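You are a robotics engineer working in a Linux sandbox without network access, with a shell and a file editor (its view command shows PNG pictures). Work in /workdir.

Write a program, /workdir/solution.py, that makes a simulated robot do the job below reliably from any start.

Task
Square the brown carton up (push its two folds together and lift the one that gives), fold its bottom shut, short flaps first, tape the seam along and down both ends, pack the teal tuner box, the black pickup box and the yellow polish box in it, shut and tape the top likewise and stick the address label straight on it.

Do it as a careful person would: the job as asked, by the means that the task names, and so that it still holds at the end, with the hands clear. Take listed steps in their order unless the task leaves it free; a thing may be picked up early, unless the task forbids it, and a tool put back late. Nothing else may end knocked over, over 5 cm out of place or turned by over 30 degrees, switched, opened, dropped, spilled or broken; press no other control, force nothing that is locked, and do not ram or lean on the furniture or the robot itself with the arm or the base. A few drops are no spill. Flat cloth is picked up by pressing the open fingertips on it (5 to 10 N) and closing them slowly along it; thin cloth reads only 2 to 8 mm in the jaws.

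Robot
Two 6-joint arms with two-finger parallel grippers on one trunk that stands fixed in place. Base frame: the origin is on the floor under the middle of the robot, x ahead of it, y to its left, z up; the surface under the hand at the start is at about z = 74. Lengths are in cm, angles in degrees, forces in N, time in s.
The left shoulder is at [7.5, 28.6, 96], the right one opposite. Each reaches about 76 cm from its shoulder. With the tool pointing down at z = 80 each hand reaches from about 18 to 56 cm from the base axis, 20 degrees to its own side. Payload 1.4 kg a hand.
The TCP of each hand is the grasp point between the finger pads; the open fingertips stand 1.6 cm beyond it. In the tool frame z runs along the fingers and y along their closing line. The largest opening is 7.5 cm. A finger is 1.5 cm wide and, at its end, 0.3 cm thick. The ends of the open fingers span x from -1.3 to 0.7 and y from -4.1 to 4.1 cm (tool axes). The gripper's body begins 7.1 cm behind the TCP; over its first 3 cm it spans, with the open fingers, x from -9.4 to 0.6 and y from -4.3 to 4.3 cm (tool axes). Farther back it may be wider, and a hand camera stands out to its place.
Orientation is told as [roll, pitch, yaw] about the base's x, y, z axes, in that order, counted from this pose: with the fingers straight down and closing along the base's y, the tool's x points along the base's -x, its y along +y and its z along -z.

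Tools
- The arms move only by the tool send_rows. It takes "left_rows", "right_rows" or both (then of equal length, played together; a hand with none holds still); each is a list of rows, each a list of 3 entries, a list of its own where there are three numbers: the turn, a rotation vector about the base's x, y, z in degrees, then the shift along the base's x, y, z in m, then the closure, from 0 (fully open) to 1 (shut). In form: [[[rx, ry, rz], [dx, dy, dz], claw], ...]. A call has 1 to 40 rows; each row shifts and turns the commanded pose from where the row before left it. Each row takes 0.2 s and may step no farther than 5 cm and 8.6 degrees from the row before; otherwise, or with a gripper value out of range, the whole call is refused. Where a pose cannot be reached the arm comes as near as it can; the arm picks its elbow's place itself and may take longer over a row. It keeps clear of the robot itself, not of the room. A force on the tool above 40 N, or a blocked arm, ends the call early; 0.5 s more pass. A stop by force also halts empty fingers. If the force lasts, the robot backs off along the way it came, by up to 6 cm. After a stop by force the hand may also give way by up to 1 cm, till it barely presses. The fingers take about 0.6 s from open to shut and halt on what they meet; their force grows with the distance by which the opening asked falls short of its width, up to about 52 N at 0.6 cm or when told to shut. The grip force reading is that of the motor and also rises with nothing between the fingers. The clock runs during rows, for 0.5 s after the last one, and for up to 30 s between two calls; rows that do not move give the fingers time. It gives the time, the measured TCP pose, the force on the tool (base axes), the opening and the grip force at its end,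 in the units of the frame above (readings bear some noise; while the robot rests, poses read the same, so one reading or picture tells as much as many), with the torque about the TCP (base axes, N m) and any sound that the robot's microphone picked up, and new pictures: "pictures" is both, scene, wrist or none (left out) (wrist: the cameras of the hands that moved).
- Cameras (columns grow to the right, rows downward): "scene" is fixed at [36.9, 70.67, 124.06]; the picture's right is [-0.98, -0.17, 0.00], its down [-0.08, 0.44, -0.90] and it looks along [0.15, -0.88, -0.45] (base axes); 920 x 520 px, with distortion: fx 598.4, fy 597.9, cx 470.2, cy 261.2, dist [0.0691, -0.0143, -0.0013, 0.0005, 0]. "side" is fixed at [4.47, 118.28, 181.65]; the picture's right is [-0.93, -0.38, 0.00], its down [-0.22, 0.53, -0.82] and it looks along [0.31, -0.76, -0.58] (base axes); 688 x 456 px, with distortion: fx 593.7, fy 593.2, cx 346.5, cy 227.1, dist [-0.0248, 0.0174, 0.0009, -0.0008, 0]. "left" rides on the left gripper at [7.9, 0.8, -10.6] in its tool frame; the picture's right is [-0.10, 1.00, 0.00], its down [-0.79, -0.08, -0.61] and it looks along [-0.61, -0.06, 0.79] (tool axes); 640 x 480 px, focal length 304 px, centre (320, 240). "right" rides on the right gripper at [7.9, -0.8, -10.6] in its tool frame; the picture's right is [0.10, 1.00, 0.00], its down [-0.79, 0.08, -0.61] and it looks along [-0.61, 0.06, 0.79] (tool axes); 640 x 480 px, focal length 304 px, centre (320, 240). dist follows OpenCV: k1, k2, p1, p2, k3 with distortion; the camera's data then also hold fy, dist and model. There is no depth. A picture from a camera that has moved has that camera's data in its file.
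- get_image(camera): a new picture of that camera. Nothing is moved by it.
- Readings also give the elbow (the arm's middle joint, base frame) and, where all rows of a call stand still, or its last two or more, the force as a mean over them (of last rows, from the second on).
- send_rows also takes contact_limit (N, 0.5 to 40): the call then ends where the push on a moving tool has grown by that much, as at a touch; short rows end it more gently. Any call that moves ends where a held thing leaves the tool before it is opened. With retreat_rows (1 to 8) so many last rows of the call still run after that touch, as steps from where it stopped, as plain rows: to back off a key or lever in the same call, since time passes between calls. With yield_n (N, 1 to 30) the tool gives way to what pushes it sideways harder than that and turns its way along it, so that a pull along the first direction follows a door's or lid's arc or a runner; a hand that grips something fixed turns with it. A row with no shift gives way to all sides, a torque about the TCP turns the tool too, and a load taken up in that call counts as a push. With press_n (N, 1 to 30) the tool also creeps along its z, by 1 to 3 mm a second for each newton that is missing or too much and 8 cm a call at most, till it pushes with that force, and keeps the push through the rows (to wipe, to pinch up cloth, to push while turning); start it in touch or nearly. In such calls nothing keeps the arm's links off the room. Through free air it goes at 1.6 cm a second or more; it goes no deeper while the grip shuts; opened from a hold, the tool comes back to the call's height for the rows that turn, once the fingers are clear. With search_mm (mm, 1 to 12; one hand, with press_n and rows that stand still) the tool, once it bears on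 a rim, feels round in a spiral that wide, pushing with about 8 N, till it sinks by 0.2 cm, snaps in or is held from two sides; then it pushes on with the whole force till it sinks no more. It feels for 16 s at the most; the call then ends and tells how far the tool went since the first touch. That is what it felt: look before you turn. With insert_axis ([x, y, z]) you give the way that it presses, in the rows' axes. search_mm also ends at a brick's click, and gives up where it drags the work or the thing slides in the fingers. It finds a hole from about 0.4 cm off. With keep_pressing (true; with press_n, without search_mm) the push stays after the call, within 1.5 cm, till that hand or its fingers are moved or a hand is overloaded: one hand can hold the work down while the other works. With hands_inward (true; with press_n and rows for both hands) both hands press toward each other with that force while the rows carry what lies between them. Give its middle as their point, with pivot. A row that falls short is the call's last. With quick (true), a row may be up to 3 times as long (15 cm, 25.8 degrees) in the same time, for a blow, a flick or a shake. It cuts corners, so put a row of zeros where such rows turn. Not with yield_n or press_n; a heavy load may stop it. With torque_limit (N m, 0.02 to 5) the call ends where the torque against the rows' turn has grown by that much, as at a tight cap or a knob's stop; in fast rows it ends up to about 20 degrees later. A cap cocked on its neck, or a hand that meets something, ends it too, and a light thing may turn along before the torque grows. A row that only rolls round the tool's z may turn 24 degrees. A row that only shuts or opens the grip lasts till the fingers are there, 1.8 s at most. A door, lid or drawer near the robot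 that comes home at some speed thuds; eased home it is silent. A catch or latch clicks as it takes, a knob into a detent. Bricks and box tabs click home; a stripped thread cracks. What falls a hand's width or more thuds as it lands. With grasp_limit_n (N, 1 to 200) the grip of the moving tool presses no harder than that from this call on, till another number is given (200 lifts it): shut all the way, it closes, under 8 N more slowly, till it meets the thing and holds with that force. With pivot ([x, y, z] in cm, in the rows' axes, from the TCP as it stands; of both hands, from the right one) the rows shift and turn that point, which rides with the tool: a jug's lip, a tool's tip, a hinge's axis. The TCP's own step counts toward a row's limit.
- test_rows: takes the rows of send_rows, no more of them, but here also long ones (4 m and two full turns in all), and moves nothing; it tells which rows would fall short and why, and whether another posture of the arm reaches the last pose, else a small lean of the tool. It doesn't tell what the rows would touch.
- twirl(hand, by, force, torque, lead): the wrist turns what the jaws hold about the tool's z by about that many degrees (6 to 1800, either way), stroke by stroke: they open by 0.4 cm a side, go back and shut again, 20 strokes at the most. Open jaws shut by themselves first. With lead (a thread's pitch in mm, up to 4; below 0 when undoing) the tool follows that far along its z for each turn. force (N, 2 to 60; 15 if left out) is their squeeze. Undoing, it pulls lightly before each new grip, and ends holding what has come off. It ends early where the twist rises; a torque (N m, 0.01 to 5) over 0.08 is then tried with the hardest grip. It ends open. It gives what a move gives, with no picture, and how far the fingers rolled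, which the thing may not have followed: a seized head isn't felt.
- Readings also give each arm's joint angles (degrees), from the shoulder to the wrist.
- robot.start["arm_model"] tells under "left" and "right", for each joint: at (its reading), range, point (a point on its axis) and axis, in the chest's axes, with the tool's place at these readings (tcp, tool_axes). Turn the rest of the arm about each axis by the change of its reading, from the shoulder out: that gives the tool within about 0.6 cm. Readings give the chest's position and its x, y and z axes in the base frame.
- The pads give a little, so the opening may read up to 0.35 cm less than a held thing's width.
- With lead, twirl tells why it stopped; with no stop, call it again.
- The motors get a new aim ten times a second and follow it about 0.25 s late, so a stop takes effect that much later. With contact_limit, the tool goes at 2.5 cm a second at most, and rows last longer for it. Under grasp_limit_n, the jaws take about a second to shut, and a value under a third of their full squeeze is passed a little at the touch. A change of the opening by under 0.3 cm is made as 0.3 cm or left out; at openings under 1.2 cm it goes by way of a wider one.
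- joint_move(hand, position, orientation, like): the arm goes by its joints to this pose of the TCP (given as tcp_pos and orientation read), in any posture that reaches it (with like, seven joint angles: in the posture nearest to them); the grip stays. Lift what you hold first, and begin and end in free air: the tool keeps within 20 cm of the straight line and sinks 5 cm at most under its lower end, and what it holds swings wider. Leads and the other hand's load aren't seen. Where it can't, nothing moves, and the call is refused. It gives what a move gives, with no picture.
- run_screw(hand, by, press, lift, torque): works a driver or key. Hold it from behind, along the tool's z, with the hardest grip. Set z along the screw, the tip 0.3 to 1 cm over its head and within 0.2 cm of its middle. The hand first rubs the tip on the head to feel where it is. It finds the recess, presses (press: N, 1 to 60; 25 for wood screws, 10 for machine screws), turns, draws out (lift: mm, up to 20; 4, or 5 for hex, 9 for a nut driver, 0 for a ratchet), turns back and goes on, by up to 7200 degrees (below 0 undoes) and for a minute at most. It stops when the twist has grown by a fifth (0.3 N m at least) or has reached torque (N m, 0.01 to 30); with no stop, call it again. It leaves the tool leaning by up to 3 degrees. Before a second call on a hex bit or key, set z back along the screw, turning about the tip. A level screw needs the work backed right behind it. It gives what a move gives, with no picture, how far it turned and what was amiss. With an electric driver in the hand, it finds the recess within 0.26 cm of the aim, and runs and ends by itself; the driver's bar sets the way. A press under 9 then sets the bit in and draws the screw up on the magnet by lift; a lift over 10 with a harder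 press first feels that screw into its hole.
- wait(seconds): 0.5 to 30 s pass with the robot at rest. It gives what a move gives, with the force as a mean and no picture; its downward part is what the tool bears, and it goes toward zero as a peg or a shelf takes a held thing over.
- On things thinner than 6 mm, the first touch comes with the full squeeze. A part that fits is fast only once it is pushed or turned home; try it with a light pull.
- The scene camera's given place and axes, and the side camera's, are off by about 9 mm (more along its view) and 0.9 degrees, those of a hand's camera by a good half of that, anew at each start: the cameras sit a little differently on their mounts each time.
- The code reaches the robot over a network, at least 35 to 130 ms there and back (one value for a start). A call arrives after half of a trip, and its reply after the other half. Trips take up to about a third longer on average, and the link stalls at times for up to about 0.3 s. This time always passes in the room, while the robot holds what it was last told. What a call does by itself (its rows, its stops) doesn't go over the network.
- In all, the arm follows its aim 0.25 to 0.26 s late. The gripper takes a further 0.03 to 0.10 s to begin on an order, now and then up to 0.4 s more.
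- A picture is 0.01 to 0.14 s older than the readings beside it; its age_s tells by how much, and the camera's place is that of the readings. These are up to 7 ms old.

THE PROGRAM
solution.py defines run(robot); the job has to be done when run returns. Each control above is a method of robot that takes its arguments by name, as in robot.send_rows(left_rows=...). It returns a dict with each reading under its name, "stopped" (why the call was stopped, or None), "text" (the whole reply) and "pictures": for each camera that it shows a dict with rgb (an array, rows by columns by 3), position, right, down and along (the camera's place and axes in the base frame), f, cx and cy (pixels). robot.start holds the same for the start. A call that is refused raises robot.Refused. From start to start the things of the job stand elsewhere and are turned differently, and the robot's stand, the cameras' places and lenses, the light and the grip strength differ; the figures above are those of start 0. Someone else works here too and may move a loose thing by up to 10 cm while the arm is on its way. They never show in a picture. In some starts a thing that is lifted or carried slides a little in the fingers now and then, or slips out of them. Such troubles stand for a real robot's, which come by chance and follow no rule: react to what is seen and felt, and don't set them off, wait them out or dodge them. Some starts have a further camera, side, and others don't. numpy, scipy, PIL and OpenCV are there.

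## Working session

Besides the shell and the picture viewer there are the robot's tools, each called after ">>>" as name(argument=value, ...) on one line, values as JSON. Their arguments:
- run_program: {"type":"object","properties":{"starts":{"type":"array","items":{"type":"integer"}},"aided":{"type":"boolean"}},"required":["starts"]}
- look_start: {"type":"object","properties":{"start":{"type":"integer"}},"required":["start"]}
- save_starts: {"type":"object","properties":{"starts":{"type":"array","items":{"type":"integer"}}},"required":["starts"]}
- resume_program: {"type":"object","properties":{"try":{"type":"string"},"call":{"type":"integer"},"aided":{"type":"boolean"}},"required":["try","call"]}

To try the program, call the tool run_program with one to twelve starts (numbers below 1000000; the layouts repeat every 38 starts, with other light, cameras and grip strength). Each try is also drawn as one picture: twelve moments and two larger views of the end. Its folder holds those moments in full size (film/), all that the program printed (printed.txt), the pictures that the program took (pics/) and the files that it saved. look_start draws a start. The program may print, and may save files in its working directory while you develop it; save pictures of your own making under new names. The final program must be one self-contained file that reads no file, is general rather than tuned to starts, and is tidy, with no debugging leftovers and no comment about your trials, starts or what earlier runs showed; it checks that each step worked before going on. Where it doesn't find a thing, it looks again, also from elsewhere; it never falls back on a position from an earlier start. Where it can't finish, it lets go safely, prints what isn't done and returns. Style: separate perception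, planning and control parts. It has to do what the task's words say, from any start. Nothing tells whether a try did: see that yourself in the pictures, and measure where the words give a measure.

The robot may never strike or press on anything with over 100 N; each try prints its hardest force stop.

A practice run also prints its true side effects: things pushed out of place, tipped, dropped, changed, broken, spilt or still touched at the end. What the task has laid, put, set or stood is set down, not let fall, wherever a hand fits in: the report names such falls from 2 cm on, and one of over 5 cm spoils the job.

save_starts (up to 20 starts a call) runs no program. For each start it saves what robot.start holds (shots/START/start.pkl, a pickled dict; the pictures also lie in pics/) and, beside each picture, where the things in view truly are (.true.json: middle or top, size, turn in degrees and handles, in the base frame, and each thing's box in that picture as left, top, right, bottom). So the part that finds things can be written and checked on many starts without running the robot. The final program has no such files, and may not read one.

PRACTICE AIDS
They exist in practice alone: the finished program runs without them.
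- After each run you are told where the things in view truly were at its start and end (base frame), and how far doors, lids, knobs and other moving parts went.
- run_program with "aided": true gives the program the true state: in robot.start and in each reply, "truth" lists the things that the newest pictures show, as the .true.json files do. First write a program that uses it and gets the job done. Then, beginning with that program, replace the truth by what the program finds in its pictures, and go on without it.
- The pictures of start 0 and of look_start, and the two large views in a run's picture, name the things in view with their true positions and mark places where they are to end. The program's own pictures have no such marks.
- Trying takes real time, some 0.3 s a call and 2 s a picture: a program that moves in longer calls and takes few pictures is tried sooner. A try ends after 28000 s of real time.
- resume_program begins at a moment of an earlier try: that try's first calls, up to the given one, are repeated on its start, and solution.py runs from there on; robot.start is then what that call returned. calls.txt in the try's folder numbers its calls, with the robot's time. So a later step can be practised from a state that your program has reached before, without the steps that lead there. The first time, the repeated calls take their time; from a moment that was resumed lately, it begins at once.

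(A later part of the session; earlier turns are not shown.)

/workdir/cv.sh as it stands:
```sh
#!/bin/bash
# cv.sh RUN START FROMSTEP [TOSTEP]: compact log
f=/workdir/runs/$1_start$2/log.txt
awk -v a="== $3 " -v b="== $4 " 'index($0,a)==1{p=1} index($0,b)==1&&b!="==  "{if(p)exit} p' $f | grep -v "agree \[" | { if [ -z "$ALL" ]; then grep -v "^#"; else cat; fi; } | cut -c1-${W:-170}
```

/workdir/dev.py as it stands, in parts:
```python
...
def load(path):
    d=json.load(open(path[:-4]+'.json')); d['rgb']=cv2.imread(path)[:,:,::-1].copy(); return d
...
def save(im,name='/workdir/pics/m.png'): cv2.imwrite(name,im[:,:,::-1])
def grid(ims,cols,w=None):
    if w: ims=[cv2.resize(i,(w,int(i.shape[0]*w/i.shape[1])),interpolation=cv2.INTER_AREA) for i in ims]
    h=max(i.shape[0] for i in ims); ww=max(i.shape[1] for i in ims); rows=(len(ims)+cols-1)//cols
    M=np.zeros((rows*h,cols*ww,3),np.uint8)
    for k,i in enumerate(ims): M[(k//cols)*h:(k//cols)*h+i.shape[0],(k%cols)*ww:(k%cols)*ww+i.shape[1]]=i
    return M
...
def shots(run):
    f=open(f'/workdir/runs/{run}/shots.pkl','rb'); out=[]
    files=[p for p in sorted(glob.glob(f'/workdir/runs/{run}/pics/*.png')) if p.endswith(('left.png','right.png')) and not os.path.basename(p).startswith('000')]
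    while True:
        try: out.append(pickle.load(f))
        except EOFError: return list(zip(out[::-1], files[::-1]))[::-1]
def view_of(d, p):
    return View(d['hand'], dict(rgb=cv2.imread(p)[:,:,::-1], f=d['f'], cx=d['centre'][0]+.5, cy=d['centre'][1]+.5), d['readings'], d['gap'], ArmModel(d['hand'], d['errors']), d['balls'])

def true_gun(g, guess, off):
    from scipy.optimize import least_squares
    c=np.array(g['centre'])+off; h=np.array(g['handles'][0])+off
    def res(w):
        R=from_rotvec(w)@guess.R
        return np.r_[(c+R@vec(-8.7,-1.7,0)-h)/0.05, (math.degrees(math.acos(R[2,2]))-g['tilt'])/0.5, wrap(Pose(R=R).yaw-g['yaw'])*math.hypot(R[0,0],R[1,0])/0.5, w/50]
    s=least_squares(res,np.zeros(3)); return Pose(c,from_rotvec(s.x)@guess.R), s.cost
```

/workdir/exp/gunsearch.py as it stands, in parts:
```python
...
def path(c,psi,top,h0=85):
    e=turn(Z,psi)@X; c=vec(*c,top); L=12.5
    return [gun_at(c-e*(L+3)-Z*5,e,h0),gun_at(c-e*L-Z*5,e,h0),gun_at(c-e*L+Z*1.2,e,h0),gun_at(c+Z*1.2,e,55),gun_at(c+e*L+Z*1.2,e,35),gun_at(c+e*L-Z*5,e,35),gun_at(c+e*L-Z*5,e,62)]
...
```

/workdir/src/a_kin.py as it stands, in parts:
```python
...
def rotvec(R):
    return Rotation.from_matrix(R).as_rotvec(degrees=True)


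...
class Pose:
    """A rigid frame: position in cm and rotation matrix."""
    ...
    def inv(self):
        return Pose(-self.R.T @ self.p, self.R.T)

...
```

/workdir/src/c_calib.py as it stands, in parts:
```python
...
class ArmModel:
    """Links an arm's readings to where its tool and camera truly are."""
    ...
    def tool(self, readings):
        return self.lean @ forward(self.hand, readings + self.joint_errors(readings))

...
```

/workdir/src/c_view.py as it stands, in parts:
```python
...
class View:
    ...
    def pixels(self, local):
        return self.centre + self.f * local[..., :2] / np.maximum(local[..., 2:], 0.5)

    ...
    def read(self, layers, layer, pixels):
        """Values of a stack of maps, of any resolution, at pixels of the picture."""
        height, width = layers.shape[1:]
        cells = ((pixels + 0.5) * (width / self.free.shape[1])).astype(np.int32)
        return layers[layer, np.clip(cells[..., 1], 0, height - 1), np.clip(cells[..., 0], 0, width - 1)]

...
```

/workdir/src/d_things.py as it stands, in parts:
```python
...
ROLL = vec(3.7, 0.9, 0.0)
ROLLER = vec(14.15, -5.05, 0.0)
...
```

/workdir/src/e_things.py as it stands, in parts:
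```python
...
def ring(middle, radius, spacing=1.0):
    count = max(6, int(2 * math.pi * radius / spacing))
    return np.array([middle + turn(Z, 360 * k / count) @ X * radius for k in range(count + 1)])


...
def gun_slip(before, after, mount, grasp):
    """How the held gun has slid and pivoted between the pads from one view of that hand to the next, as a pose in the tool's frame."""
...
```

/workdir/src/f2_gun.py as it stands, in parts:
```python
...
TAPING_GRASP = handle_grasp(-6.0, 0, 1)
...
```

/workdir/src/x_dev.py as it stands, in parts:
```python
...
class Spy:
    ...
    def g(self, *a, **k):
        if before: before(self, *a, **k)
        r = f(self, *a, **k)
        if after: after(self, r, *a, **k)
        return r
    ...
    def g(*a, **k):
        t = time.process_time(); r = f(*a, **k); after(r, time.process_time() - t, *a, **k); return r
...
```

```bash
cd /workdir && grep -n "slip \[" runs/100_start135/log.txt; awk '/slip \[0.4/{p=1} p' runs/100_start135/log.txt | cut -c1-200 | head -50; grep -h "slip \[" runs/09[6-9]*/log.txt runs/100*/log.txt | awk '{print}' | sed 's/.*roller//' | sort | uniq -c | sort -k1,1nr | head -70 | tr '\n' ';'
```

```text
208:   slip [-0.1  0.  -0. ] 0.6 roller [-0.1  0.  -0.2]
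407:   slip [-0.  0. -0.] 0.6 roller [-0.   0.  -0.2]
409:   slip [0.4 0.  0. ] 3.5 roller [0.3 0.  1.2]
   slip [0.4 0.  0. ] 3.5 roller [0.3 0.  1.2]
#326 t592 l [ 26.3 -11.  108.4] F3 g2.18 w 89.9 
#327 t594 l [ 27.9  -9.4 108.8] F6 g2.18 w 89.9 
#328 t595 l [ 27.8  -9.3 108.9] F3 g2.18 w 89.9 
#329 t596 l [ 27.8  -9.3 108.9] F4 g2.18 w 89.9 
#330 t596 l [ 27.8  -9.4 108.7] F5 g2.18 w 89.9 
#331 t598 l [ 28.6  -8.6 108.7] F10 g2.18 r [41.5  2.8 92.2] F19 g4.04 w 89.9  heard: rip
   stroke miss [ 0.8  0.2 -0. ] R [-0.5  0.1 -0.3] felt [7.  0.1 0.4]
#332 t600 l [ 28.7  -8.7 112.3] F11 g2.18 r [41.5  2.8 92.2] F20 g4.04 w 89.9  heard: rip
   stroke miss [ 0.8  0.2 -0.5] R [-0.5  0.1 -0.2] felt [ 6.5 10.4  7.4]
#333 t603 l [ 30.8  -7.2 116.2] F5 g2.18 r [42.3  3.3 92.6] F13 g4.04 w 89.9 
   stroke miss [-0.2 -0.2  0.1] R [ 0.3 -0.  -0.1] felt [0.  2.4 1.2]
#334 t604 l [ 30.9  -7.1 115.8] F4 g2.18 w 89.9 
#335 t605 l [ 30.8  -6.9 116.1] F5 g2.18 w 89.9 
#336 t606 l [ 30.8  -6.9 114.1] F4 g2.18 r [42.3  3.3 92.6] F12 g4.04 w 89.9  heard: rip
   stroke miss [ 0.   0.1 -0.2] R [ 0.3 -0.  -0.1] felt [-0.1 10.  -0.5]
#337 t608 l [ 33.6  -5.5 114.2] F3 g2.18 r [42.3  3.3 92.6] F12 g4.04 w 89.9  heard: rip
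   stroke miss [-0.1 -0.1 -0.1] R [ 0.3 -0.  -0.1] felt [ 0.5 13.1  1. ]
#338 t615 r [44.1 -2.3 92.1] F17 g0.0 w 89.9 
#339 t620 l [ 46.7   3.6 113.5] F3 g2.18 r [44.  -2.2 92.1] F16 g0.0 w 89.9  heard: rip
#340 t626 l [ 58.9  13.9 110.3] F6 g2.18 r [44.  -2.2 92.1] F16 g0.0 w 89.9  heard: snap
   stroke miss [ 0.8 -0.8 -0.2] R [-0.1 -0.3 -0.1] felt [ 1.9  2.7 -5.2]
#341 t630 l [ 62.8  17.3 106.6] F2 g2.18 r [44.  -2.2 92.1] F15 g0.0 w 89.9 
   stroke miss [ 0.7 -0.9 -0.3] R [-0.1 -0.3 -0.1] felt [3.4 4.9 4.2]
#342 t630 l [ 62.7  17.7 106.3] F5 g2.18 w 89.9 
#343 t631 l [ 62.5  17.8 106.2] F7 g2.18 w 89.9 
#344 t632 l [ 62.4  17.8 106.3] F8 g2.18 w 89.9 
#345 t633 l [ 61.3  16.9 106.4] F9 g2.18 r [44.  -2.2 92. ] F22 g0.0 w 89.9  heard: rip
   stroke miss [-0.6  0.2  0.5] R [-0.2 -0.2 -0.2] felt [-5.8  1.2  1.2]
#346 t635 l [ 61.1  16.9 102.8] F6 g2.18 r [44.  -2.1 92. ] F20 g0.0 w 89.9  heard: rip
   stroke miss [-0.6  0.2  0.5] R [-0.2 -0.2 -0.2] felt [-5.7  1.2  1.2]
#347 t640 l [ 60.4  16.4 105.5] F3 g2.18 r [43.9 -2.1 92.1] F17 g0.0 w 89.9  heard: snap
   stroke miss [-0.1  0.3  0.2] R [-0.1 -0.2 -0.2] felt [-0.3 -1.1  0. ]
#348 t641 r [44.1 -1.6 94.2] F3 g0.0 w 89.9 
#349 t649 l [28.7 18.4 81.2] F4 g2.18 w 89.9 
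#350 t650 l [28.5 18.4 80.9] F4 g2.18 w 89.9 
#351 t650 l [28.4 18.4 80.7] F4 g2.18 w 89.9 
#352 t651 l [28.4 18.3 80.8] F5 g2.18 w 89.9 
#353 t653 l [29.4 18.6 75.2] F3 g2.18 w 89.9 
#354 t654 l [28.6 18.6 75. ] F2 g5.98 w 89.9 
#355 t656 l [28.6 18.6 80.9] F2 g5.98 w 89.9 
   note tape gun [33.3 23.3] 32 err [-0.9 -0.2] 0.0
   agree [43. -4.]
   note tape gun [33.9 23.2] 32 err [-0.4 -0.2] 0.3
#357 t659 l [ 29.1   8.9 105.1] F2 g5.98 w 89.9 
#359 t661 r [ 33.8 -12.  104.3] F2 g0.0 w 89.9 
   SEEN [40.   1.1 87.2] 41.1 shear 0 [90 90 90 90] agree 0.22 views 2 cpu 0.59
   TRUE [39.9  1.1 87.1] 41.0 up 180 wall 89.9 B [90, 90, 90, 90] T [0, 0, 2, 0]
#361 t663 r [ 32.  -13.8  98.4] F2 g0.0 w 89.9 
#363 t665 l [ 45.5  13.7 101.3] F4 g5.98 w 89.9 
     47  [0. 0. 0.];     15  [-0.   0.  -0.1];     15  [0.  0.  0.1];     14  [-0.  0. -0.];      7  [-0.   0.  -0.2];      7  [-0.  0.  0.];      7  [-0.1  0.  -0.2];      6  [-0.1  0.  -0.3];      6  [-0.1  0.  -0.5];      5  [-0.1  0.  -0.1];      4  [-0.   0.  -0.3];      4  [-0.2  0.  -0.6];      4  [0.1 0.  0.2];      4  [0.1 0.  0.3];      3  [ 0.   0.  -0.1];      3  [-0.   0.   0.1];      3  [-0.2  0.  -0.5];      3  [-0.3  0.  -1. ];      3  [0.  0.  0.2];      2  [-0.   0.   0.2];      2  [-0.   0.  -1.6];      2  [-0.2  0.  -0.4];      2  [0.1 0.  0.1];      2  [0.1 0.  0.7];      1  [ 0.   0.  -0.2];      1  [ 0.   0.  -0.3];      1  [ 0.  0. -0.];      1  [ 0.1  0.  -0.6];      1  [ 0.1  0.  -1.1];      1  [ 0.2  0.  -0.3];      1  [ 0.2  0.  -2. ];      1  [ 0.3  0.  -0.4];      1  [ 0.5  0.  -0.1];      1  [ 0.6  0.  -1.7];      1  [-0.1  0.  -0.4];      1  [-0.1  0.  -1.4];      1  [-0.1  0.  -1.5];      1  [-0.1  0.  -1.7];      1  [-0.2  0.   0.3];      1  [-0.2  0.  -0.3];      1  [-0.2  0.  -0.7];      1  [-0.2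  0.  -0.8];      1  [-0.2  0.  -1.6];      1  [-0.2  0.  -2.2];      1  [-0.3  0.  -0.8];      1  [-0.3  0.  -0.9];      1  [-0.3  0.  -1.1];      1  [-0.4  0.  -1.4];      1  [-0.4  0.  -1.5];      1  [-0.4  0.  -1.7];      1  [-0.5  0.  -1.3];      1  [-0.5  0.  -1.6];      1  [-0.7  0.  -3.5];      1  [-1.4  0.  -5.6];      1  [-1.5  0.   4.8];      1  [-1.6  0.   5.2];      1  [0.  0.  0.3];      1  [0.1 0.  0.6];      1  [0.2 0.  0.6];      1  [0.2 0.  1. ];      1  [0.3 0.  1.2];      1  [0.4 0.  0.3];
```

```bash
cd /workdir && grep -n -A42 "^def gun_slip" src/e_things.py; W=190 ./cv.sh 100 123 pack | head -70
```

```text
119:def gun_slip(before, after, mount, grasp):
120-    """How the held gun has slid and pivoted between the pads from one view of that hand to the next, as a pose in the tool's frame."""
121-    roll = np.vstack([ring(ROLL + Z * 2.5, radius, 0.5) for radius in np.arange(3.0, 6.3, 0.13)])
122-    handle = [(x, HANDLE_Y + y, 1.0) for x in np.arange(-6, -2, 0.3) for y in np.arange(-1.5, 1.5, 0.1)]
123-    spots, layers = grasp.inv()(np.vstack([roll, handle])), [[list(TINTS).index(tint)] for tint in ("tape", "red")]
124-
125-    def moved(slip):
126-        return Pose((slip[0], 0, slip[1])).turned(Y, -slip[2], vec(slip[0], 0, slip[1]))
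127-
128-    def looks(view, slip):
129-        return np.sign(view.read(view.tints(), layers, view.pixels((mount.inv() @ moved(slip))(spots))))
130-
131-    def unlikeness(slip):
132-        products = first * looks(after, slip)
133-        return np.count_nonzero(products < 0) / (np.count_nonzero(products) + 1) + min(abs(slip[1]), 1.0) / 60
134-
135-    spots = spots[looks(before, np.zeros(3)).any(axis=0)]
136-    first = looks(before, np.zeros(3))
137-    guesses = sorted(itertools.product(np.arange(-1, 1.1, 0.25), (0, 0.7, 1.5, 2.3, 3), range(-4, 20, 2)), key=unlikeness)
138-    fits = [minimize(unlikeness, guess, method="Nelder-Mead", options={"initial_simplex": guess + np.diag((0.2, 0.2, 2, 0))[:, :3], "xatol": 0.02})
139-            for guess in [(0, 0, 0)] + guesses[:3]]
140-    return moved(min(fits, key=lambda fit: fit.fun).x)
141-
142-
143-def find_table(views):
144-    """The table's top, from its near edge and its right end."""
145-    edges, xs, ys = level_maps(views, TABLE_Z)[1], MAP_PLACES[:, 0, 0], MAP_PLACES[0, :, 1]
146-    near = xs[np.argmax(edges[EDGE_TURNS // 2][:, np.abs(ys) < 40].mean(axis=1) - 100 * ((xs < 12) | (xs > 42)))]
147-    right = ys[np.argmax(edges[0][(xs > near) & (xs < near + 45)].mean(axis=0) - 100 * (ys > -35))]
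148-    return Block(Pose((near + 50, right + 100, TABLE_Z - 20)), (100, 200, 40))
149-
150-
151-def find_leaflet(views, table):
152-    """The pose of the foot of the instruction board that leans behind the carton."""
153-    shape, guess = Shape().solid(LEAFLET, "white", 1.5), Pose((table.corners()[0, 0] + 38, 0, TABLE_Z))
154-    return Fit(shape, best_views(shape, guess, views, 8)).search(guess, 14, 26)
155-
156-
157-def carton_shape(carton, short=0.0, long=0.0):
158-    """The edges of walls and flaps. A shut seam counts as one edge, since tape may hide it."""
159-    shape = Shape()
160-    for block in carton.blocks(short, long):
161-        shape.solid(block, None, 1.5)
== pack from call 194 cpu 45 MB 264
   note teal tuner box [ 37.4 -45. ] 82 err [ 0.1 -0.2] 0.7
   note teal tuner box [ 37.4 -44.8] 83 err [0. 0.] 1.7
   in carton teal tuner box [ 4.4  3.5 -2.6] 0
   note black pickup box [ 27.4 -35.5] 93 err [-0.  -0.4] 0.0
   note black pickup box [ 27.4 -35.4] 93 err [-0.  -0.2] 0.4
   note black pickup box [ 27.3 -35.3] 92 err [ 0. -0.] 0.4
   SEEN [43.6 -1.  79.3] 36.7 shear 0 [0 0 0 0] agree 0.18 views 2 cpu 0.71
   TRUE [43.9 -1.1 79.2] 37.0 up 0 wall 89.7 B [90, 90, 90, 90] T [1, 0, 1, 0]
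   note black pickup box [ 27.3 -35.5] 92 err [ 0.  -0.2] 0.4
   note black pickup box [ 27.3 -35.3] 92 err [ 0. -0.] 0.4
   in carton black pickup box [ 3.  -4.3 -2.9] 3
   note yellow polish box [ 53.3 -37.1] 97 err [0.2 0.3] 1.0
   note yellow polish box [ 53.2 -37.1] 97 err [0.1 0.2] 1.1
   note yellow polish box [ 48.4 -33.5] 97 err [-4.6  3.9] 1.1
   note yellow polish box [ 53.4 -37.1] 97 err [0.3 0.3] 0.8
   note yellow polish box [ 53.4 -37.2] 96 err [0.4 0.2] 0.3
   note yellow polish box [ 53.4 -37.1] 97 err [0.3 0.3] 0.8
   note yellow polish box [ 52.3 -28.1] 97 err [-0.8  9.2] 0.8
   note yellow polish box [ 53.3 -37.2] 97 err [0.3 0.1] 1.2
   note yellow polish box [ 53.4 -37.1] 97 err [0.4 0.3] 1.3
   note yellow polish box [ 53.3 -37.2] 97 err [0.3 0.1] 1.2
   note yellow polish box [ 52.2 -28.3] 97 err [-0.9  9.1] 1.2
   note yellow polish box [ 53.4 -37.1] 96 err [0.3 0.2] 0.0
   note yellow polish box [ 53.4 -37.1] 97 err [0.3 0.2] 1.1
   note yellow polish box [ 53.4 -37.1] 96 err [0.3 0.2] 0.0
   note yellow polish box [ 52.4 -28.2] 96 err [-0.6  9.2] 0.0
   note yellow polish box [ 53.3 -37.2] 97 err [0.3 0.1] 0.8
   note yellow polish box [ 53.4 -37.2] 97 err [0.3 0.1] 0.9
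   note yellow polish box [ 53.3 -37.2] 97 err [0.3 0.1] 0.8
   note yellow polish box [ 52.3 -28.3] 97 err [-0.8  9. ] 0.8
   note yellow polish box [ 53.3 -37.2] 97 err [0.3 0.1] 1.1
   note yellow polish box [ 53.5 -37.1] 96 err [0.4 0.2] 0.4
   note yellow polish box [ 53.3 -37.2] 97 err [0.3 0.1] 1.1
   note yellow polish box [ 52.2 -28.3] 97 err [-0.8  9.1] 1.1
   note yellow polish box [ 53.3 -37.2] 96 err [0.2 0.2] 0.3
!  MISHAP the hand has no room to take the yellow polish box ['pack:3129', 'pack:2879']
   TRUE [43.8 -1.1 79.2] 37.0 up 0 wall 89.7 B [90, 90, 90, 90] T [1, -1, 1, 0]
   SEEN [43.6 -1.1 79.3] 35.7 shear 0 [ 3  0 -3  0] agree 0.17 views 2 cpu 0.61
   TRUE [43.8 -1.1 79.2] 37.0 up 0 wall 89.7 B [90, 90, 90, 90] T [1, -1, 1, 0]
   note yellow polish box [ 53.2 -37.2] 97 err [0.1 0.2] 1.4
   note yellow polish box [ 53.3 -37.3] 96 err [0.3 0.1] 0.2
   note yellow polish box [ 53.2 -37.2] 97 err [0.1 0.2] 1.4
   note yellow polish box [ 48.4 -33.5] 97 err [-4.6  3.8] 1.4
   note yellow polish box [ 53.4 -37.1] 96 err [0.4 0.3] 0.2
   note yellow polish box [ 53.2 -37.2] 96 err [0.2 0.1] 0.1
   note yellow polish box [ 53.4 -37.1] 96 err [0.4 0.3] 0.2
   note yellow polish box [ 52.5 -28.1] 96 err [-0.6  9.2] 0.2
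   note yellow polish box [ 53.3 -37.2] 97 err [0.2 0.1] 1.1
   note yellow polish box [ 53.5 -37.1] 97 err [0.4 0.3] 1.1
   note yellow polish box [ 53.3 -37.2] 97 err [0.2 0.1] 1.1
   note yellow polish box [ 52.2 -28.3] 97 err [-0.9  9. ] 1.1
   note yellow polish box [ 53.3 -37.1] 98 err [0.2 0.2] 1.6
   note yellow polish box [ 53.4 -37.2] 97 err [0.3 0.2] 0.9
   note yellow polish box [ 53.3 -37.1] 98 err [0.2 0.2] 1.6
   note yellow polish box [ 52.1 -28.2] 98 err [-1.   9.1] 1.6
   note yellow polish box [ 53.3 -37.2] 96 err [0.2 0.1] 0.0
   note yellow polish box [ 53.3 -37.1] 97 err [0.3 0.2] 1.1
   note yellow polish box [ 53.3 -37.2] 96 err [0.2 0.1] 0.0
   note yellow polish box [ 52.3 -28.3] 96 err [-0.8  9.1] 0.0
   note yellow polish box [ 53.3 -37.2] 97 err [0.3 0.1] 1.2
   note yellow polish box [ 53.5 -37.2] 97 err [0.4 0.1] 0.6
   note yellow polish box [ 53.3 -37.2] 97 err [0.3 0.1] 1.2
   note yellow polish box [ 52.2 -28.3] 97 err [-0.9  9.1] 1.2
   note yellow polish box [ 53.3 -37.3] 97 err [0.3 0.1] 0.8
!  MISHAP the hand has no room to take the yellow polish box ['pack:3129', 'pack:2879']
   TRUE [43.8 -1.1 79.2] 37.0 up 0 wall 89.7 B [90, 90, 90, 90] T [1, -1, 1, 0]
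   SEEN [43.7 -1.1 79.3] 36.5 shear 0 [0 0 0 0] agree 0.18 views 2 cpu 0.85
   TRUE [43.8 -1.1 79.2] 37.0 up 0 wall 89.7 B [90, 90, 90, 90] T [1, -1, 1, 0]
   note yellow polish box [ 53.1 -37.1] 97 err [0.  0.2] 1.0
```

```bash
cd /workdir && cat > /tmp/t.py <<'E'
exec(open('/workdir/dev.py').read())
S=shots('100_start135')
for d,p in S:
    if d['hand']=='left' and 300<d['n']<360:
        v=view_of(d,p); M=ArmModel('left',d['errors']); tool=M.tool(d['readings']); g=d['truth']['red tape gun']
        guess=tool@TAPING_GRASP.inv()
        G,c=true_gun(g,guess,d['offset'])
        rel=guess.inv()@G
        print(d['n'],g['n'],os.path.basename(p),'gap',d['gap'],'rel',rel.p,rotvec(rel.R),'roller',rel(ROLLER)-ROLLER,round(c,1))
E
python3 /tmp/t.py; grep -h -A8 "^   stroke miss" runs/100_start{92,98,99,100,101,142}/log.txt | grep "stroke miss" | awk 'NR%10==6||NR%10==7' | cut -c1-110 | head -30
```

```text
306 306 343_left.png gap 5.98 rel [-19.95 -23.32 -16.37] [ 27.82  55.65 160.62] roller [-47.28 -11.07 -15.88] 105.8
313 309 351_left.png gap 5.98 rel [-20.13 -23.24 -16.25] [ 27.59  55.55 160.56] roller [-47.45 -10.97 -15.8 ] 105.7
316 316 354_left.png gap 5.98 rel [ 0.15 -0.15 -6.27] [ 0.24 -0.06 -1.38] roller [ 0.03 -0.49 -6.28] 99.8
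321 321 359_left.png gap 2.18 rel [ 0.12  0.05 -0.18] [ 0.3   0.39 -1.22] roller [ 0.01 -0.25 -0.3 ] 64.3
323 323 361_left.png gap 2.18 rel [ 0.15 -0.16 -0.04] [ 0.2   0.48 -1.43] roller [ 0.02 -0.52 -0.18] 64.4
325 325 363_left.png gap 2.18 rel [-0.05 -0.06  0.05] [ 1.58  0.83 -0.97] roller [-0.14 -0.29 -0.3 ] 85.1
356 356 396_left.png gap 5.98 rel [ 1.17 -0.63 -5.89] [-0.45 -2.01 -0.51] roller [ 1.12 -0.75 -5.35] 94.7
358 356 398_left.png gap 5.98 rel [  2.38  21.1  -22.94] [ 37.64  20.79 -20.46] roller [ -1.52  19.54 -31.71] 95.2
   stroke miss [ 0.3 -0.2 -0.2] R [-0.  -0.5  0.1] felt [ 0.4  1.  -6.9]
   stroke miss [ 0.7 -0.5  0.2] R [-0.1 -0.5  0.1] felt [-1.   0.  -0.4]
   stroke miss [-0.1  0.  -0.1] R [-0.2 -0.4 -0.1] felt [ 0.3  0.2 -7.9]
   stroke miss [ 0.7 -0.2 -0. ] R [-0.2 -0.4 -0.1] felt [-1.7 -1.4 -0.9]
   stroke miss [ 0.1 -0.3 -0.3] R [-0.2 -0.6 -0.2] felt [ 1.1  1.9 -6.6]
   stroke miss [ 0.9 -0.7 -0.2] R [-0.2 -0.6 -0.2] felt [-0.3  1.6  0.7]
   stroke miss [ 0.   0.  -0.2] R [-0.2 -0.6 -0. ] felt [ 0.2  0.3 -7.3]
   stroke miss [ 0.7 -0.4 -0.1] R [-0.3 -0.6  0. ] felt [-0.8  0.2  0.3]
   stroke miss [ 0.3 -0.4  0. ] R [-0.2 -0.5  0.1] felt [ 0.6  1.3 -7.1]
   stroke miss [ 0.6 -0.4 -0.1] R [-0.2 -0.5 -0.1] felt [-0.4  0.4  0.4]
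   stroke miss [ 0.7 -0.6 -0.3] R [ 0.1 -0.6  0.1] felt [ 0.4  1.8 -6.7]
   stroke miss [ 0.8 -0.7 -0.1] R [ 0.1 -0.7  0.1] felt [-0.4  1.2  0.3]
   stroke miss [ 0.7 -0.5 -0.4] R [-0.  -0.5 -0. ] felt [-0.2  0.3 -7.7]
   stroke miss [ 0.6 -0.5 -0.2] R [-0.1 -0.4 -0. ] felt [-0.2  0.8  0.5]
   stroke miss [ 0.7 -0.5 -0.4] R [-0.  -0.6 -0.1] felt [ 0.4  1.2 -6.8]
   stroke miss [ 0.6 -0.5  0. ] R [-0.  -0.5 -0.1] felt [0.1 1.  0.7]
   stroke miss [-0.1  0.  -0.1] R [-0.2 -0.4 -0.2] felt [0.1 2.  1.3]
   stroke miss [-0.3 -0.1  0.2] R [-0.2 -0.4 -0.2] felt [ 0.2  5.7 -4.4]
   stroke miss [0.  0.  0.1] R [-0.2  0.1 -0.1] felt [ 0.2 -3.  -2.2]
   stroke miss [-0.1 -0.2  0.3] R [-0.2  0.1 -0.1] felt [ 0.1  8.2 -2.4]
   stroke miss [ 0.4 -0.2  0.4] R [ 0.5 -0.6 -0.2] felt [-0.5  1.2 -0. ]
   stroke miss [-0.2 -0.4  0.5] R [ 0.5 -0.6 -0.2] felt [-0.   0.7 -8.7]
   stroke miss [0.1 0.  0.2] R [ 0.1 -0.5 -0.2] felt [ 0.3 -7.7 -5.4]
   stroke miss [-0.5 -0.5  0.2] R [ 0.1 -0.5 -0.2] felt [-0.2  8.4 -3.8]
```

```bash
cd /workdir && awk '/in carton black/{p=1} p' runs/100_start123/log.txt | cut -c1-150 | head -42
```

```text
   in carton black pickup box [ 3.  -4.3 -2.9] 3
#245 t492 r [ 54.4 -37.7  85.5] F1 g1.58 w 89.7 
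   agree [42. 61.]
   note yellow polish box [ 53.3 -37.1] 97 err [0.2 0.3] 1.0
   note yellow polish box [ 53.2 -37.1] 97 err [0.1 0.2] 1.1
#247 t493 r [ 54.4 -37.7  79.8] F2 g1.58 w 89.7 
#248 t498 r [ 47.7 -33.8  76.5] F3 g1.58 w 89.7 
#249 t500 r [ 49.6 -33.9  86.3] F1 g1.58 w 89.7 
   note yellow polish box [ 48.4 -33.5] 97 err [-4.6  3.9] 1.1
   agree [17. 22.]
#251 t502 r [ 40.6 -32.7  91.9] F1 g1.58 w 89.7 
#253 t505 r [ 44.7 -26.7  91.9] F4 g1.58 w 89.7 
   agree [-0. -7.]
   agree [33. 75.]
   note yellow polish box [ 53.4 -37.1] 97 err [0.3 0.3] 0.8
#255 t512 r [ 54.2 -37.7  85.4] F2 g1.58 w 89.7 
   agree [40. 63.]
   note yellow polish box [ 53.4 -37.2] 96 err [0.4 0.2] 0.3
   note yellow polish box [ 53.4 -37.1] 97 err [0.3 0.3] 0.8
#257 t513 r [ 54.2 -37.8  79.6] F2 g1.58 w 89.7 
#258 t518 r [ 51.4 -28.8  76.5] F1 g1.58 w 89.7 
#259 t520 r [ 53.  -28.9  86.3] F4 g1.58 w 89.7 
   note yellow polish box [ 52.3 -28.1] 97 err [-0.8  9.2] 0.8
   agree [ 1. -5.]
#261 t523 r [ 44.4 -28.3  91.8] F2 g1.58 w 89.7 
#263 t526 r [ 48.6 -21.4  91.9] F1 g1.58 w 89.7 
   agree [ -2. -32.]
   agree [36. 67.]
   note yellow polish box [ 53.3 -37.2] 97 err [0.3 0.1] 1.2
#265 t533 r [ 54.1 -37.9  85.3] F4 g1.58 w 89.7 
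   agree [39. 65.]
   note yellow polish box [ 53.4 -37.1] 97 err [0.4 0.3] 1.3
   note yellow polish box [ 53.3 -37.2] 97 err [0.3 0.1] 1.2
#267 t534 r [ 54.1 -38.   79.7] F2 g1.58 w 89.7 
#268 t539 r [ 51.2 -29.   76.4] F2 g1.58 w 89.7 
#269 t541 r [ 52.9 -29.   86.3] F3 g1.58 w 89.7 
   note yellow polish box [ 52.2 -28.3] 97 err [-0.9  9.1] 1.2
   agree [-2.  0.]
#271 t544 r [ 44.4 -28.5  91.9] F4 g1.58 w 89.7 
#273 t547 r [ 48.5 -21.5  91.9] F7 g1.58 w 89.7 
   agree [ -2. -31.]
   agree [34. 67.]
```

```bash
cd /workdir && cat > /tmp/slips.py <<'E'
exec(open('/workdir/dev.py').read())
out=[]
for run in sorted(glob.glob('runs/09[1-9]_*')+glob.glob('runs/100_*')):
    run=run[5:]
    try: S=shots(run)
    except Exception as e: continue
    first=None
    for d,p in S:
        if d['hand']!='left': continue
        if not 1.4<d['gap']<2.6 or 'red tape gun' not in d['truth']: first=None; continue
        g=d['truth']['red tape gun']
        if g['n']!=d['n']: continue
        M=ArmModel('left',d['errors']); tool=M.tool(d['readings']); guess=tool@TAPING_GRASP.inv()
        G,c=true_gun(g,guess,d['offset']); rel=guess.inv()@G
        if np.linalg.norm(rel.p)>6: first=None; continue
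        if first is None or d['n']-first[0]['n']>5: first=(d,p,rel); continue
        out.append((run,{k:v for k,v in first[0].items() if k!='truth'},first[1],{k:v for k,v in d.items() if k!='truth'},p,(first[2].p,first[2].R),(rel.p,rel.R)))
pickle.dump(out,open('/tmp/slips.pkl','wb')); print(len(out))
E
OMP_NUM_THREADS=1 python3 /tmp/slips.py
cat > /tmp/slips2.py <<'E'
exec(open('/workdir/dev.py').read())
D=pickle.load(open('/tmp/slips.pkl','rb')); k0=int(sys.argv[1]); res={}
for k,(run,d0,p0,d1,p1,r0,r1) in enumerate(D):
    if k%2!=k0: continue
    r0,r1=Pose(*r0),Pose(*r1)
    s=gun_slip(view_of(d0,p0),view_of(d1,p1),ArmModel('left',d0['errors']).mount,TAPING_GRASP)
    e=(TAPING_GRASP@s@TAPING_GRASP.inv())
    res[k]=(e(ROLLER)-ROLLER, r0(ROLLER)-ROLLER, r1(ROLLER)-ROLLER, rotvec(e.R)[1], rotvec(r1.R)[1]-rotvec(r0.R)[1], d1['n']-d0['n'])
pickle.dump(res,open(f'/tmp/slipres{k0}.pkl','wb'))
E
time (OMP_NUM_THREADS=1 python3 /tmp/slips2.py 0 & OMP_NUM_THREADS=1 python3 /tmp/slips2.py 1; wait)
cat > /tmp/slips3.py <<'E'
import pickle,numpy as np
np.set_printoptions(precision=1,suppress=True)
D=pickle.load(open('/tmp/slips.pkl','rb')); R={**pickle.load(open('/tmp/slipres0.pkl','rb')),**pickle.load(open('/tmp/slipres1.pkl','rb'))}
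err=[]
for k in sorted(R):
    e,a,b,ae,at,dn=R[k]; err.append((e[2]-(b[2]-a[2]),e[2]-b[2],dn))
    if abs(e[2])>0.55 or abs(b[2]-a[2])>0.8: print(k,D[k][0],D[k][3]['n'],dn,'est',e,round(ae,1),'true',b-a,round(at,1),'first',a)
err=np.array(err); 
for dn in (2,4): m=err[:,2]==dn; print(dn,m.sum(),err[m,0].mean().round(2),err[m,0].std().round(2),err[m,1].mean().round(2),err[m,1].std().round(2))
E
python3 /tmp/slips3.py
```

```text
291
5 091_start41 158 4 est [-0.3  0.  -0.8] 2.1 true [-0.2  0.1  0.2] -0.2 first [ 0.3 -0.1  0.1]
8 091_start42 144 2 est [-0.4  0.  -2.9] -0.4 true [-0.6 -0.1 -3.6] 2.3 first [0.1 0.2 0.1]
18 091_start45 147 4 est [-0.5  0.  -1.7] 4.9 true [-0.1  0.2 -0.5] 0.9 first [-0.2  0.   0. ]
20 091_start45 305 4 est [-0.2  0.  -0.7] 2.0 true [0.2 0.5 0.2] -0.1 first [-0.1 -0.2 -0.1]
26 091_start49 163 4 est [-0.2  0.  -0.7] 1.9 true [-0.3 -0.2  0.1] 0.4 first [ 0.3 -0.1 -0. ]
38 095_start54 152 4 est [-0.2  0.  -0.7] 1.6 true [ 0.2 -0.2 -0.3] 0.1 first [-0.4 -0.2 -0. ]
48 095_start60 311 4 est [-0.2  0.  -0.7] 2.1 true [ 0.2  0.1 -0.4] 0.5 first [ 0.2 -0.   0.1]
50 095_start61 152 4 est [0.3 0.  1.1] -3.3 true [-0.3 -0.2  0.2] 0.4 first [ 0.3 -0.1 -0. ]
52 095_start61 222 4 est [ 0.2  0.  -1.2] 3.2 true [ 0.4 -0.1 -0.2] 0.1 first [ 0.2 -0.2 -0. ]
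54 095_start61 392 4 est [-0.   0.  -1.5] 4.7 true [ 0.3 -0.3  0. ] 0.2 first [ 0.  -0.3 -0.1]
62 095_start63 156 4 est [ 0.2  0.  -3.9] 11.2 true [ 0.6  0.1 -1. ] -1.0 first [ 0.3 -0.4 -0. ]
63 095_start63 172 2 est [-0.2  0.  -2.3] 6.6 true [-0.1 -0.5 -1.9] 4.9 first [ 0.3 -0.3  0. ]
64 095_start63 174 4 est [ 0.2  0.  -1.1] 2.3 true [-0.3  0.  -1.6] 4.7 first [ 0.3 -0.3  0. ]
68 095_start63 403 4 est [-0.2  0.  -0.7] 1.8 true [-0.3 -0.2 -0.1] 0.3 first [ 0.1 -0.3 -0.1]
78 096_start57 180 4 est [0.2 0.  0.6] -1.6 true [ 0.   0.2 -0.3] 0.4 first [ 0.  -0.2  0.2]
80 096_start57 339 4 est [0.1 0.  0.6] -1.6 true [ 0.   0.2 -0.1] 0.1 first [-0.1  0.  -0. ]
82 096_start58 188 4 est [0.1 0.  0.7] -2.3 true [-0.2 -0.2 -0.5] 0.8 first [ 0.  -0.2  0. ]
84 096_start58 369 4 est [-0.3  0.  -0.8] 2.1 true [-0.1 -0.3 -0.1] 0.4 first [ 0.4 -0.3  0.1]
86 096_start59 176 5 est [-0.4  0.  -1.5] 4.0 true [-0.3  0.2  0.1] 0.0 first [ 0.  -0.2 -0. ]
88 096_start59 421 4 est [-0.2  0.   0.3] -1.3 true [-0.5 -0.4  1.2] -2.6 first [0.  0.1 0. ]
90 096_start68 153 4 est [-0.2  0.  -1.6] 4.5 true [-0.2 -0.  -1.4] 3.4 first [ 0.7 -0.4  0.1]
93 096_start69 188 2 est [-1.4  0.  -5.6] 16.2 true [-0.4 -0.2 -6.1] 15.6 first [0.2 0.2 0.1]
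95 096_start69 207 4 est [ 0.6  0.  -1.7] 4.9 true [ 0.3  0.  -1.9] 5.0 first [0.2 0.  0.2]
103 096_start71 152 4 est [-0.2  0.  -0.6] 1.3 true [-0.   0.6 -0. ] 0.1 first [ 0.1 -0.4  0.1]
132 097_start105 317 4 est [-0.3  0.  -1. ] 2.7 true [ 0.3 -0.3 -0.3] 0.6 first [-0.3 -0.  -0.1]
136 097_start110 229 4 est [-0.2  0.  -0.7] 2.1 true [ 0.   0.2 -0.2] 0.3 first [ 0.  -0.3 -0.1]
142 097_start112 162 4 est [-0.2  0.  -0.6] 1.7 true [ 0.1 -0.2 -0. ] 0.1 first [-0.4  0.1  0. ]
148 097_start76 355 4 est [-0.   0.  -1.6] 4.3 true [-0.1  0.4 -1.3] 3.9 first [ 0.1 -0.5 -0.2]
150 097_start78 189 4 est [ 0.1  0.  -0.6] 1.8 true [ 0.3 -0.  -0.5] 0.8 first [ 0.3 -0.2  0.1]
154 097_start88 154 4 est [-0.3  0.  -1. ] 2.6 true [-0.1 -0.1 -0.1] 0.7 first [-0.  -0.   0.2]
156 097_start88 315 4 est [-0.3  0.  -1. ] 2.5 true [-0.2 -0.3 -0.1] 0.8 first [ 0.   0.1 -0.1]
164 097_start97 174 4 est [-1.5  0.   4.8] -14.7 true [-0.2  0.2  0.2] -0.1 first [ 0.4 -0.5 -0. ]
166 097_start97 197 2 est [0.2 0.  0.6] -1.8 true [-0.2 -0.   0.2] -0.1 first [ 0.1 -0.2 -0.2]
167 097_start97 199 4 est [0.3 0.  1.6] -4.4 true [-0.2  0.  -0. ] 0.6 first [ 0.1 -0.2 -0.2]
169 097_start97 229 2 est [0.2 0.  2.6] -7.3 true [-0.3 -0.   0. ] 0.4 first [ 0.2 -0.1 -0.2]
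170 097_start97 231 4 est [0.2 0.  2.2] -6.1 true [-0.2  0.1  0.2] 0.3 first [ 0.2 -0.1 -0.2]
178 098_start131 341 4 est [-0.3  0.  -0.9] 2.5 true [-0.4  0.4 -0.4] 0.4 first [ 0.4 -0.8  0. ]
180 098_start135 184 5 est [-0.7  0.  -3.5] 10.5 true [ 0.   0.4 -1.1] 3.2 first [-0.  -0.4 -0.1]
182 098_start135 263 4 est [-0.4  0.  -1.4] 3.9 true [-0.1 -0.1 -0. ] 0.4 first [ 0.1 -0.1 -0. ]
184 098_start135 445 4 est [-0.4  0.  -1.7] 4.8 true [0.  0.3 0.4] -0.2 first [ 0.1 -0.1 -0.2]
192 098_start77 178 4 est [-0.2  0.  -0.6] 1.8 true [-0.4 -0.2  0.1] -0.0 first [-0.2 -0.  -0.2]
196 098_start79 157 4 est [-0.2  0.  -2.2] 6.4 true [ 0.  -0.4 -1.3] 4.1 first [ 0.3  0.1 -0. ]
198 098_start79 335 4 est [-0.1  0.  -1.4] 3.9 true [ 0.1  0.  -0.9] 3.4 first [-0.  -0.1 -0.2]
200 098_start84 154 4 est [-1.6  0.   5.2] -15.1 true [ 0.1  0.  -0.1] 0.1 first [0.1 0.1 0.1]
208 098_start85 194 4 est [-0.1  0.  -1.7] 4.6 true [-0.5  0.4 -1.1] 3.4 first [ 0.5 -0.5  0.1]
216 099_start118 186 4 est [-0.3  0.  -1.1] 3.8 true [-0.1 -0.1  0. ] 0.2 first [0.3 0.2 0. ]
220 099_start119 156 4 est [-0.2  0.  -0.8] 2.6 true [-0.2  0.1  0.1] 0.5 first [ 0.1 -0.2 -0.1]
224 099_start120 149 4 est [-0.1  0.  -1.5] 4.3 true [-0.2  0.3 -1.1] 3.4 first [ 0.2  0.  -0. ]
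228 099_start121 153 4 est [-0.2  0.  -0.6] 1.7 true [-0.1  0.2 -0.1] 0.3 first [-0.  -0.1  0. ]
233 099_start124 322 4 est [ 0.2  0.  -2. ] 5.6 true [ 0.6 -0.6 -1.6] 4.7 first [-0.4  1.1 -0. ]
235 099_start125 157 4 est [-0.5  0.  -1.3] 3.8 true [-0.2  0.1 -0.3] 0.7 first [ 0.5 -0.4  0.2]
237 099_start125 327 4 est [-0.   0.  -1.6] 4.6 true [-0.2  0.1 -1.5] 4.1 first [ 0.2 -0.4 -0. ]
249 099_start132 361 4 est [0.2 0.  1. ] -3.5 true [-0.  -0.3  0.1] 0.5 first [ 0.1  0.2 -0. ]
250 099_start132 404 2 est [0.1 0.  0.7] -2.0 true [-0.  -0.1 -0.2] 0.5 first [ 0.1  0.1 -0.1]
269 100_start129 151 4 est [ 0.1  0.  -1.1] 2.8 true [ 0.1  0.1 -1.2] 3.7 first [-0.  -0.1 -0.3]
274 100_start135 325 4 est [0.3 0.  1.2] -3.5 true [-0.2 -0.   0. ] 0.4 first [ 0.  -0.2 -0.3]
276 100_start142 151 4 est [-0.5  0.  -1.6] 4.6 true [-0.1  0.  -0.3] -0.1 first [-0.  -0.  -0.1]
2 153 0.1 0.28 0.12 0.3
4 134 -0.14 0.88 -0.12 0.89
real	0m29.927s
user	0m55.703s
sys	0m2.127s
```

```bash
cd /workdir && cat > /tmp/t.py <<'E'
exec(open('/workdir/dev.py').read())
D=pickle.load(open('/tmp/slips.pkl','rb')); ims=[]
for k in (274,86,200,224):
    run,d0,p0,d1,p1,r0,r1=D[k]
    for d,p in ((d0,p0),(d1,p1)):
        v=view_of(d,p); im=v.rgb.copy(); mount=ArmModel('left',d['errors']).mount
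        T=mount.inv()@TAPING_GRASP.inv()
        for r in (3.7,5.4):
            for q in v.pixels(T(ring(ROLL+Z*2.5,r,0.6))): cv2.circle(im,tuple(int(x) for x in np.clip(q,-99,999)),1,(0,255,0),-1)
        cv2.putText(im,str(k),(5,25),0,1,(255,255,0),2); ims.append(im)
save(grid(ims,4,440))
E
python3 /tmp/t.py; cat src/c_view.py
```

```text
# ---------------------------------------------------------------- perception: pictures

TINTS = {"card": ((0.14, 0.62), (-0.85, -0.22), (2.5, 9)), "tape": ((0.3, 1.0), (-9, -0.8), (2.5, 9)),
         "red": ((0.55, 9), (-0.5, 9), (2.5, 9)), "teal": ((-9, -0.12), (-0.3, 0.3), (2.5, 9)),
         "yellow": ((0.05, 0.5), (-9, -0.85), (3, 9)), "dark": ((-0.15, 0.24), (-0.26, 0.3), (0, 5.15)),
         "white": ((-0.12, 0.17), (-0.25, 0.2), (4.75, 9))}
EDGE_TURNS = 8
EDGE_FLOOR = (0.15, 0.25, 0.35)


def edge_turn(run):
    """Which of a view's edge maps holds the edges that run along the given directions in the picture."""
    return np.rint(np.arctan2(run[..., 0], -run[..., 1]) / np.pi * EDGE_TURNS).astype(int) % EDGE_TURNS


class View:
    """One picture of a hand camera, with the joint readings and the opening of the jaws at which it was taken."""

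    def __init__(self, hand, picture, readings, gap, model, balls=(), slack=9):
        self.hand, self.readings, self.gap, self.balls = hand, readings, gap, balls
        self.rgb = np.ascontiguousarray(picture["rgb"], np.uint8)
        self.f, self.centre = float(picture["f"]), vec(picture["cx"] - 0.5, picture["cy"] - 0.5)
        self.pose = model.camera(readings)
        self.mask(model, slack)

    def mask(self, model, slack=9):
        """Masks the hand itself, with some pixels to spare, and the balls that stand for what else of the robot is in the way."""
        self.free, self.maps = np.ones(self.rgb.shape[:2], np.uint8), {}
        fingers = FINGER_OUTLINE[:, :3] + np.outer(FINGER_OUTLINE[:, 3], Y * self.gap)
        for part in (fingers[FINGER_OUTLINE[:, 3] > 0], fingers[FINGER_OUTLINE[:, 3] < 0], CARRIAGE.corners()):
            cv2.fillPoly(self.free, [cv2.convexHull(self.pixels(model.mount.inv()(part)).astype(np.int32))], 0)
        for *middle, radius in self.balls:
            place = self.pose.inv()(middle)
            if place[2] > max(radius + 1, np.linalg.norm(place) / 2):
                cv2.circle(self.free, tuple(map(int, self.pixels(place))), int(self.f * radius / place[2]), 0, -1)
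        self.free = cv2.erode(self.free, np.ones((slack, slack), np.uint8))

    def project(self, points):
        return self.pixels(self.pose.inv()(points))

    def pixels(self, local):
        return self.centre + self.f * local[..., :2] / np.maximum(local[..., 2:], 0.5)

    def local_rays(self, pixels):
        flat = (np.asarray(pixels, float) - self.centre) / self.f
        rays = np.concatenate([flat, np.ones(flat.shape[:-1] + (1,))], axis=-1)
        return rays / np.linalg.norm(rays, axis=-1, keepdims=True)

    def read(self, layers, layer, pixels):
        """Values of a stack of maps, of any resolution, at pixels of the picture."""
        height, width = layers.shape[1:]
        cells = ((pixels + 0.5) * (width / self.free.shape[1])).astype(np.int32)
        return layers[layer, np.clip(cells[..., 1], 0, height - 1), np.clip(cells[..., 0], 0, width - 1)]

    def sees(self, points):
        return self.read(self.packed("free", lambda: [self.free.astype(np.float32)]), 0, self.project(points)) > 0

    def packed(self, key, make):
        """A stack of maps from -100 to 100, zero on the rim and where the robot is in the way."""
        if key not in self.maps:
            layers = np.array([np.rint(100 * layer).astype(np.int8) for layer in make()])
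            free = cv2.resize(self.free * 255, layers.shape[:0:-1], interpolation=cv2.INTER_AREA) > 200
            free[[0, -1]] = free[:, [0, -1]] = False
            self.maps[key] = layers * free
        return self.maps[key]

    def chroma(self, rgb):
        """Logarithms of red and of blue over green, and of the brightness."""
        red, green, blue = cv2.split(np.log(rgb.astype(np.float32) + 6))
        return red - green, blue - green, (red + green + blue) / 3

    def tints(self):
        """For each tint, how well the pixels have it."""
        def make():
            channels = self.chroma(cv2.pyrDown(self.rgb))
            for ranges in TINTS.values():
                inside = [np.minimum(value - low, high - value) / soft for value, (low, high), soft in zip(channels, ranges, (0.04, 0.05, 0.15))]
                yield np.clip(np.min(inside, axis=0), -1, 1)

        return self.packed("tints", make)

    def edges(self, level):
        """For each direction across an edge, how well the pixels lie on one; higher levels forgive more."""
        def sharp():
            channels = [cv2.GaussianBlur(c, (0, 0), blur) * gain for c, blur, gain in
                        zip(self.chroma(cv2.add(self.rgb, (12, 12, 12, 0))), (1.4, 1.4, 0.9), (1.0, 0.8, 1.0))]
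            slopes = [(cv2.Sobel(c, -1, 1, 0, scale=1 / 8), cv2.Sobel(c, -1, 0, 1, scale=1 / 8)) for c in channels]
            xx, xy, yy = (cv2.GaussianBlur(sum(s[i] * s[j] for s in slopes), (0, 0), 0.7) for i, j in ((0, 0), (0, 1), (1, 1)))
            size = np.sqrt(xx + yy)
            height = (size / (cv2.dilate(size, np.ones((5, 5), np.uint8)) + 0.008)) ** 2 / (xx + yy + 1e-9)
            for angle in 2 * np.pi * np.arange(EDGE_TURNS) / EDGE_TURNS:
                yield height * np.maximum((xx - yy) * math.cos(angle) + 2 * xy * math.sin(angle), 0) - EDGE_FLOOR[0]

        def widened():
            for layer in self.edges(level - 1):
                wide = cv2.dilate(layer.astype(np.float32) / 100, np.ones((3, 3), np.uint8))
                yield cv2.pyrDown(wide) + EDGE_FLOOR[level - 1] - EDGE_FLOOR[level]

        return self.packed(level, widened if level else sharp)
```

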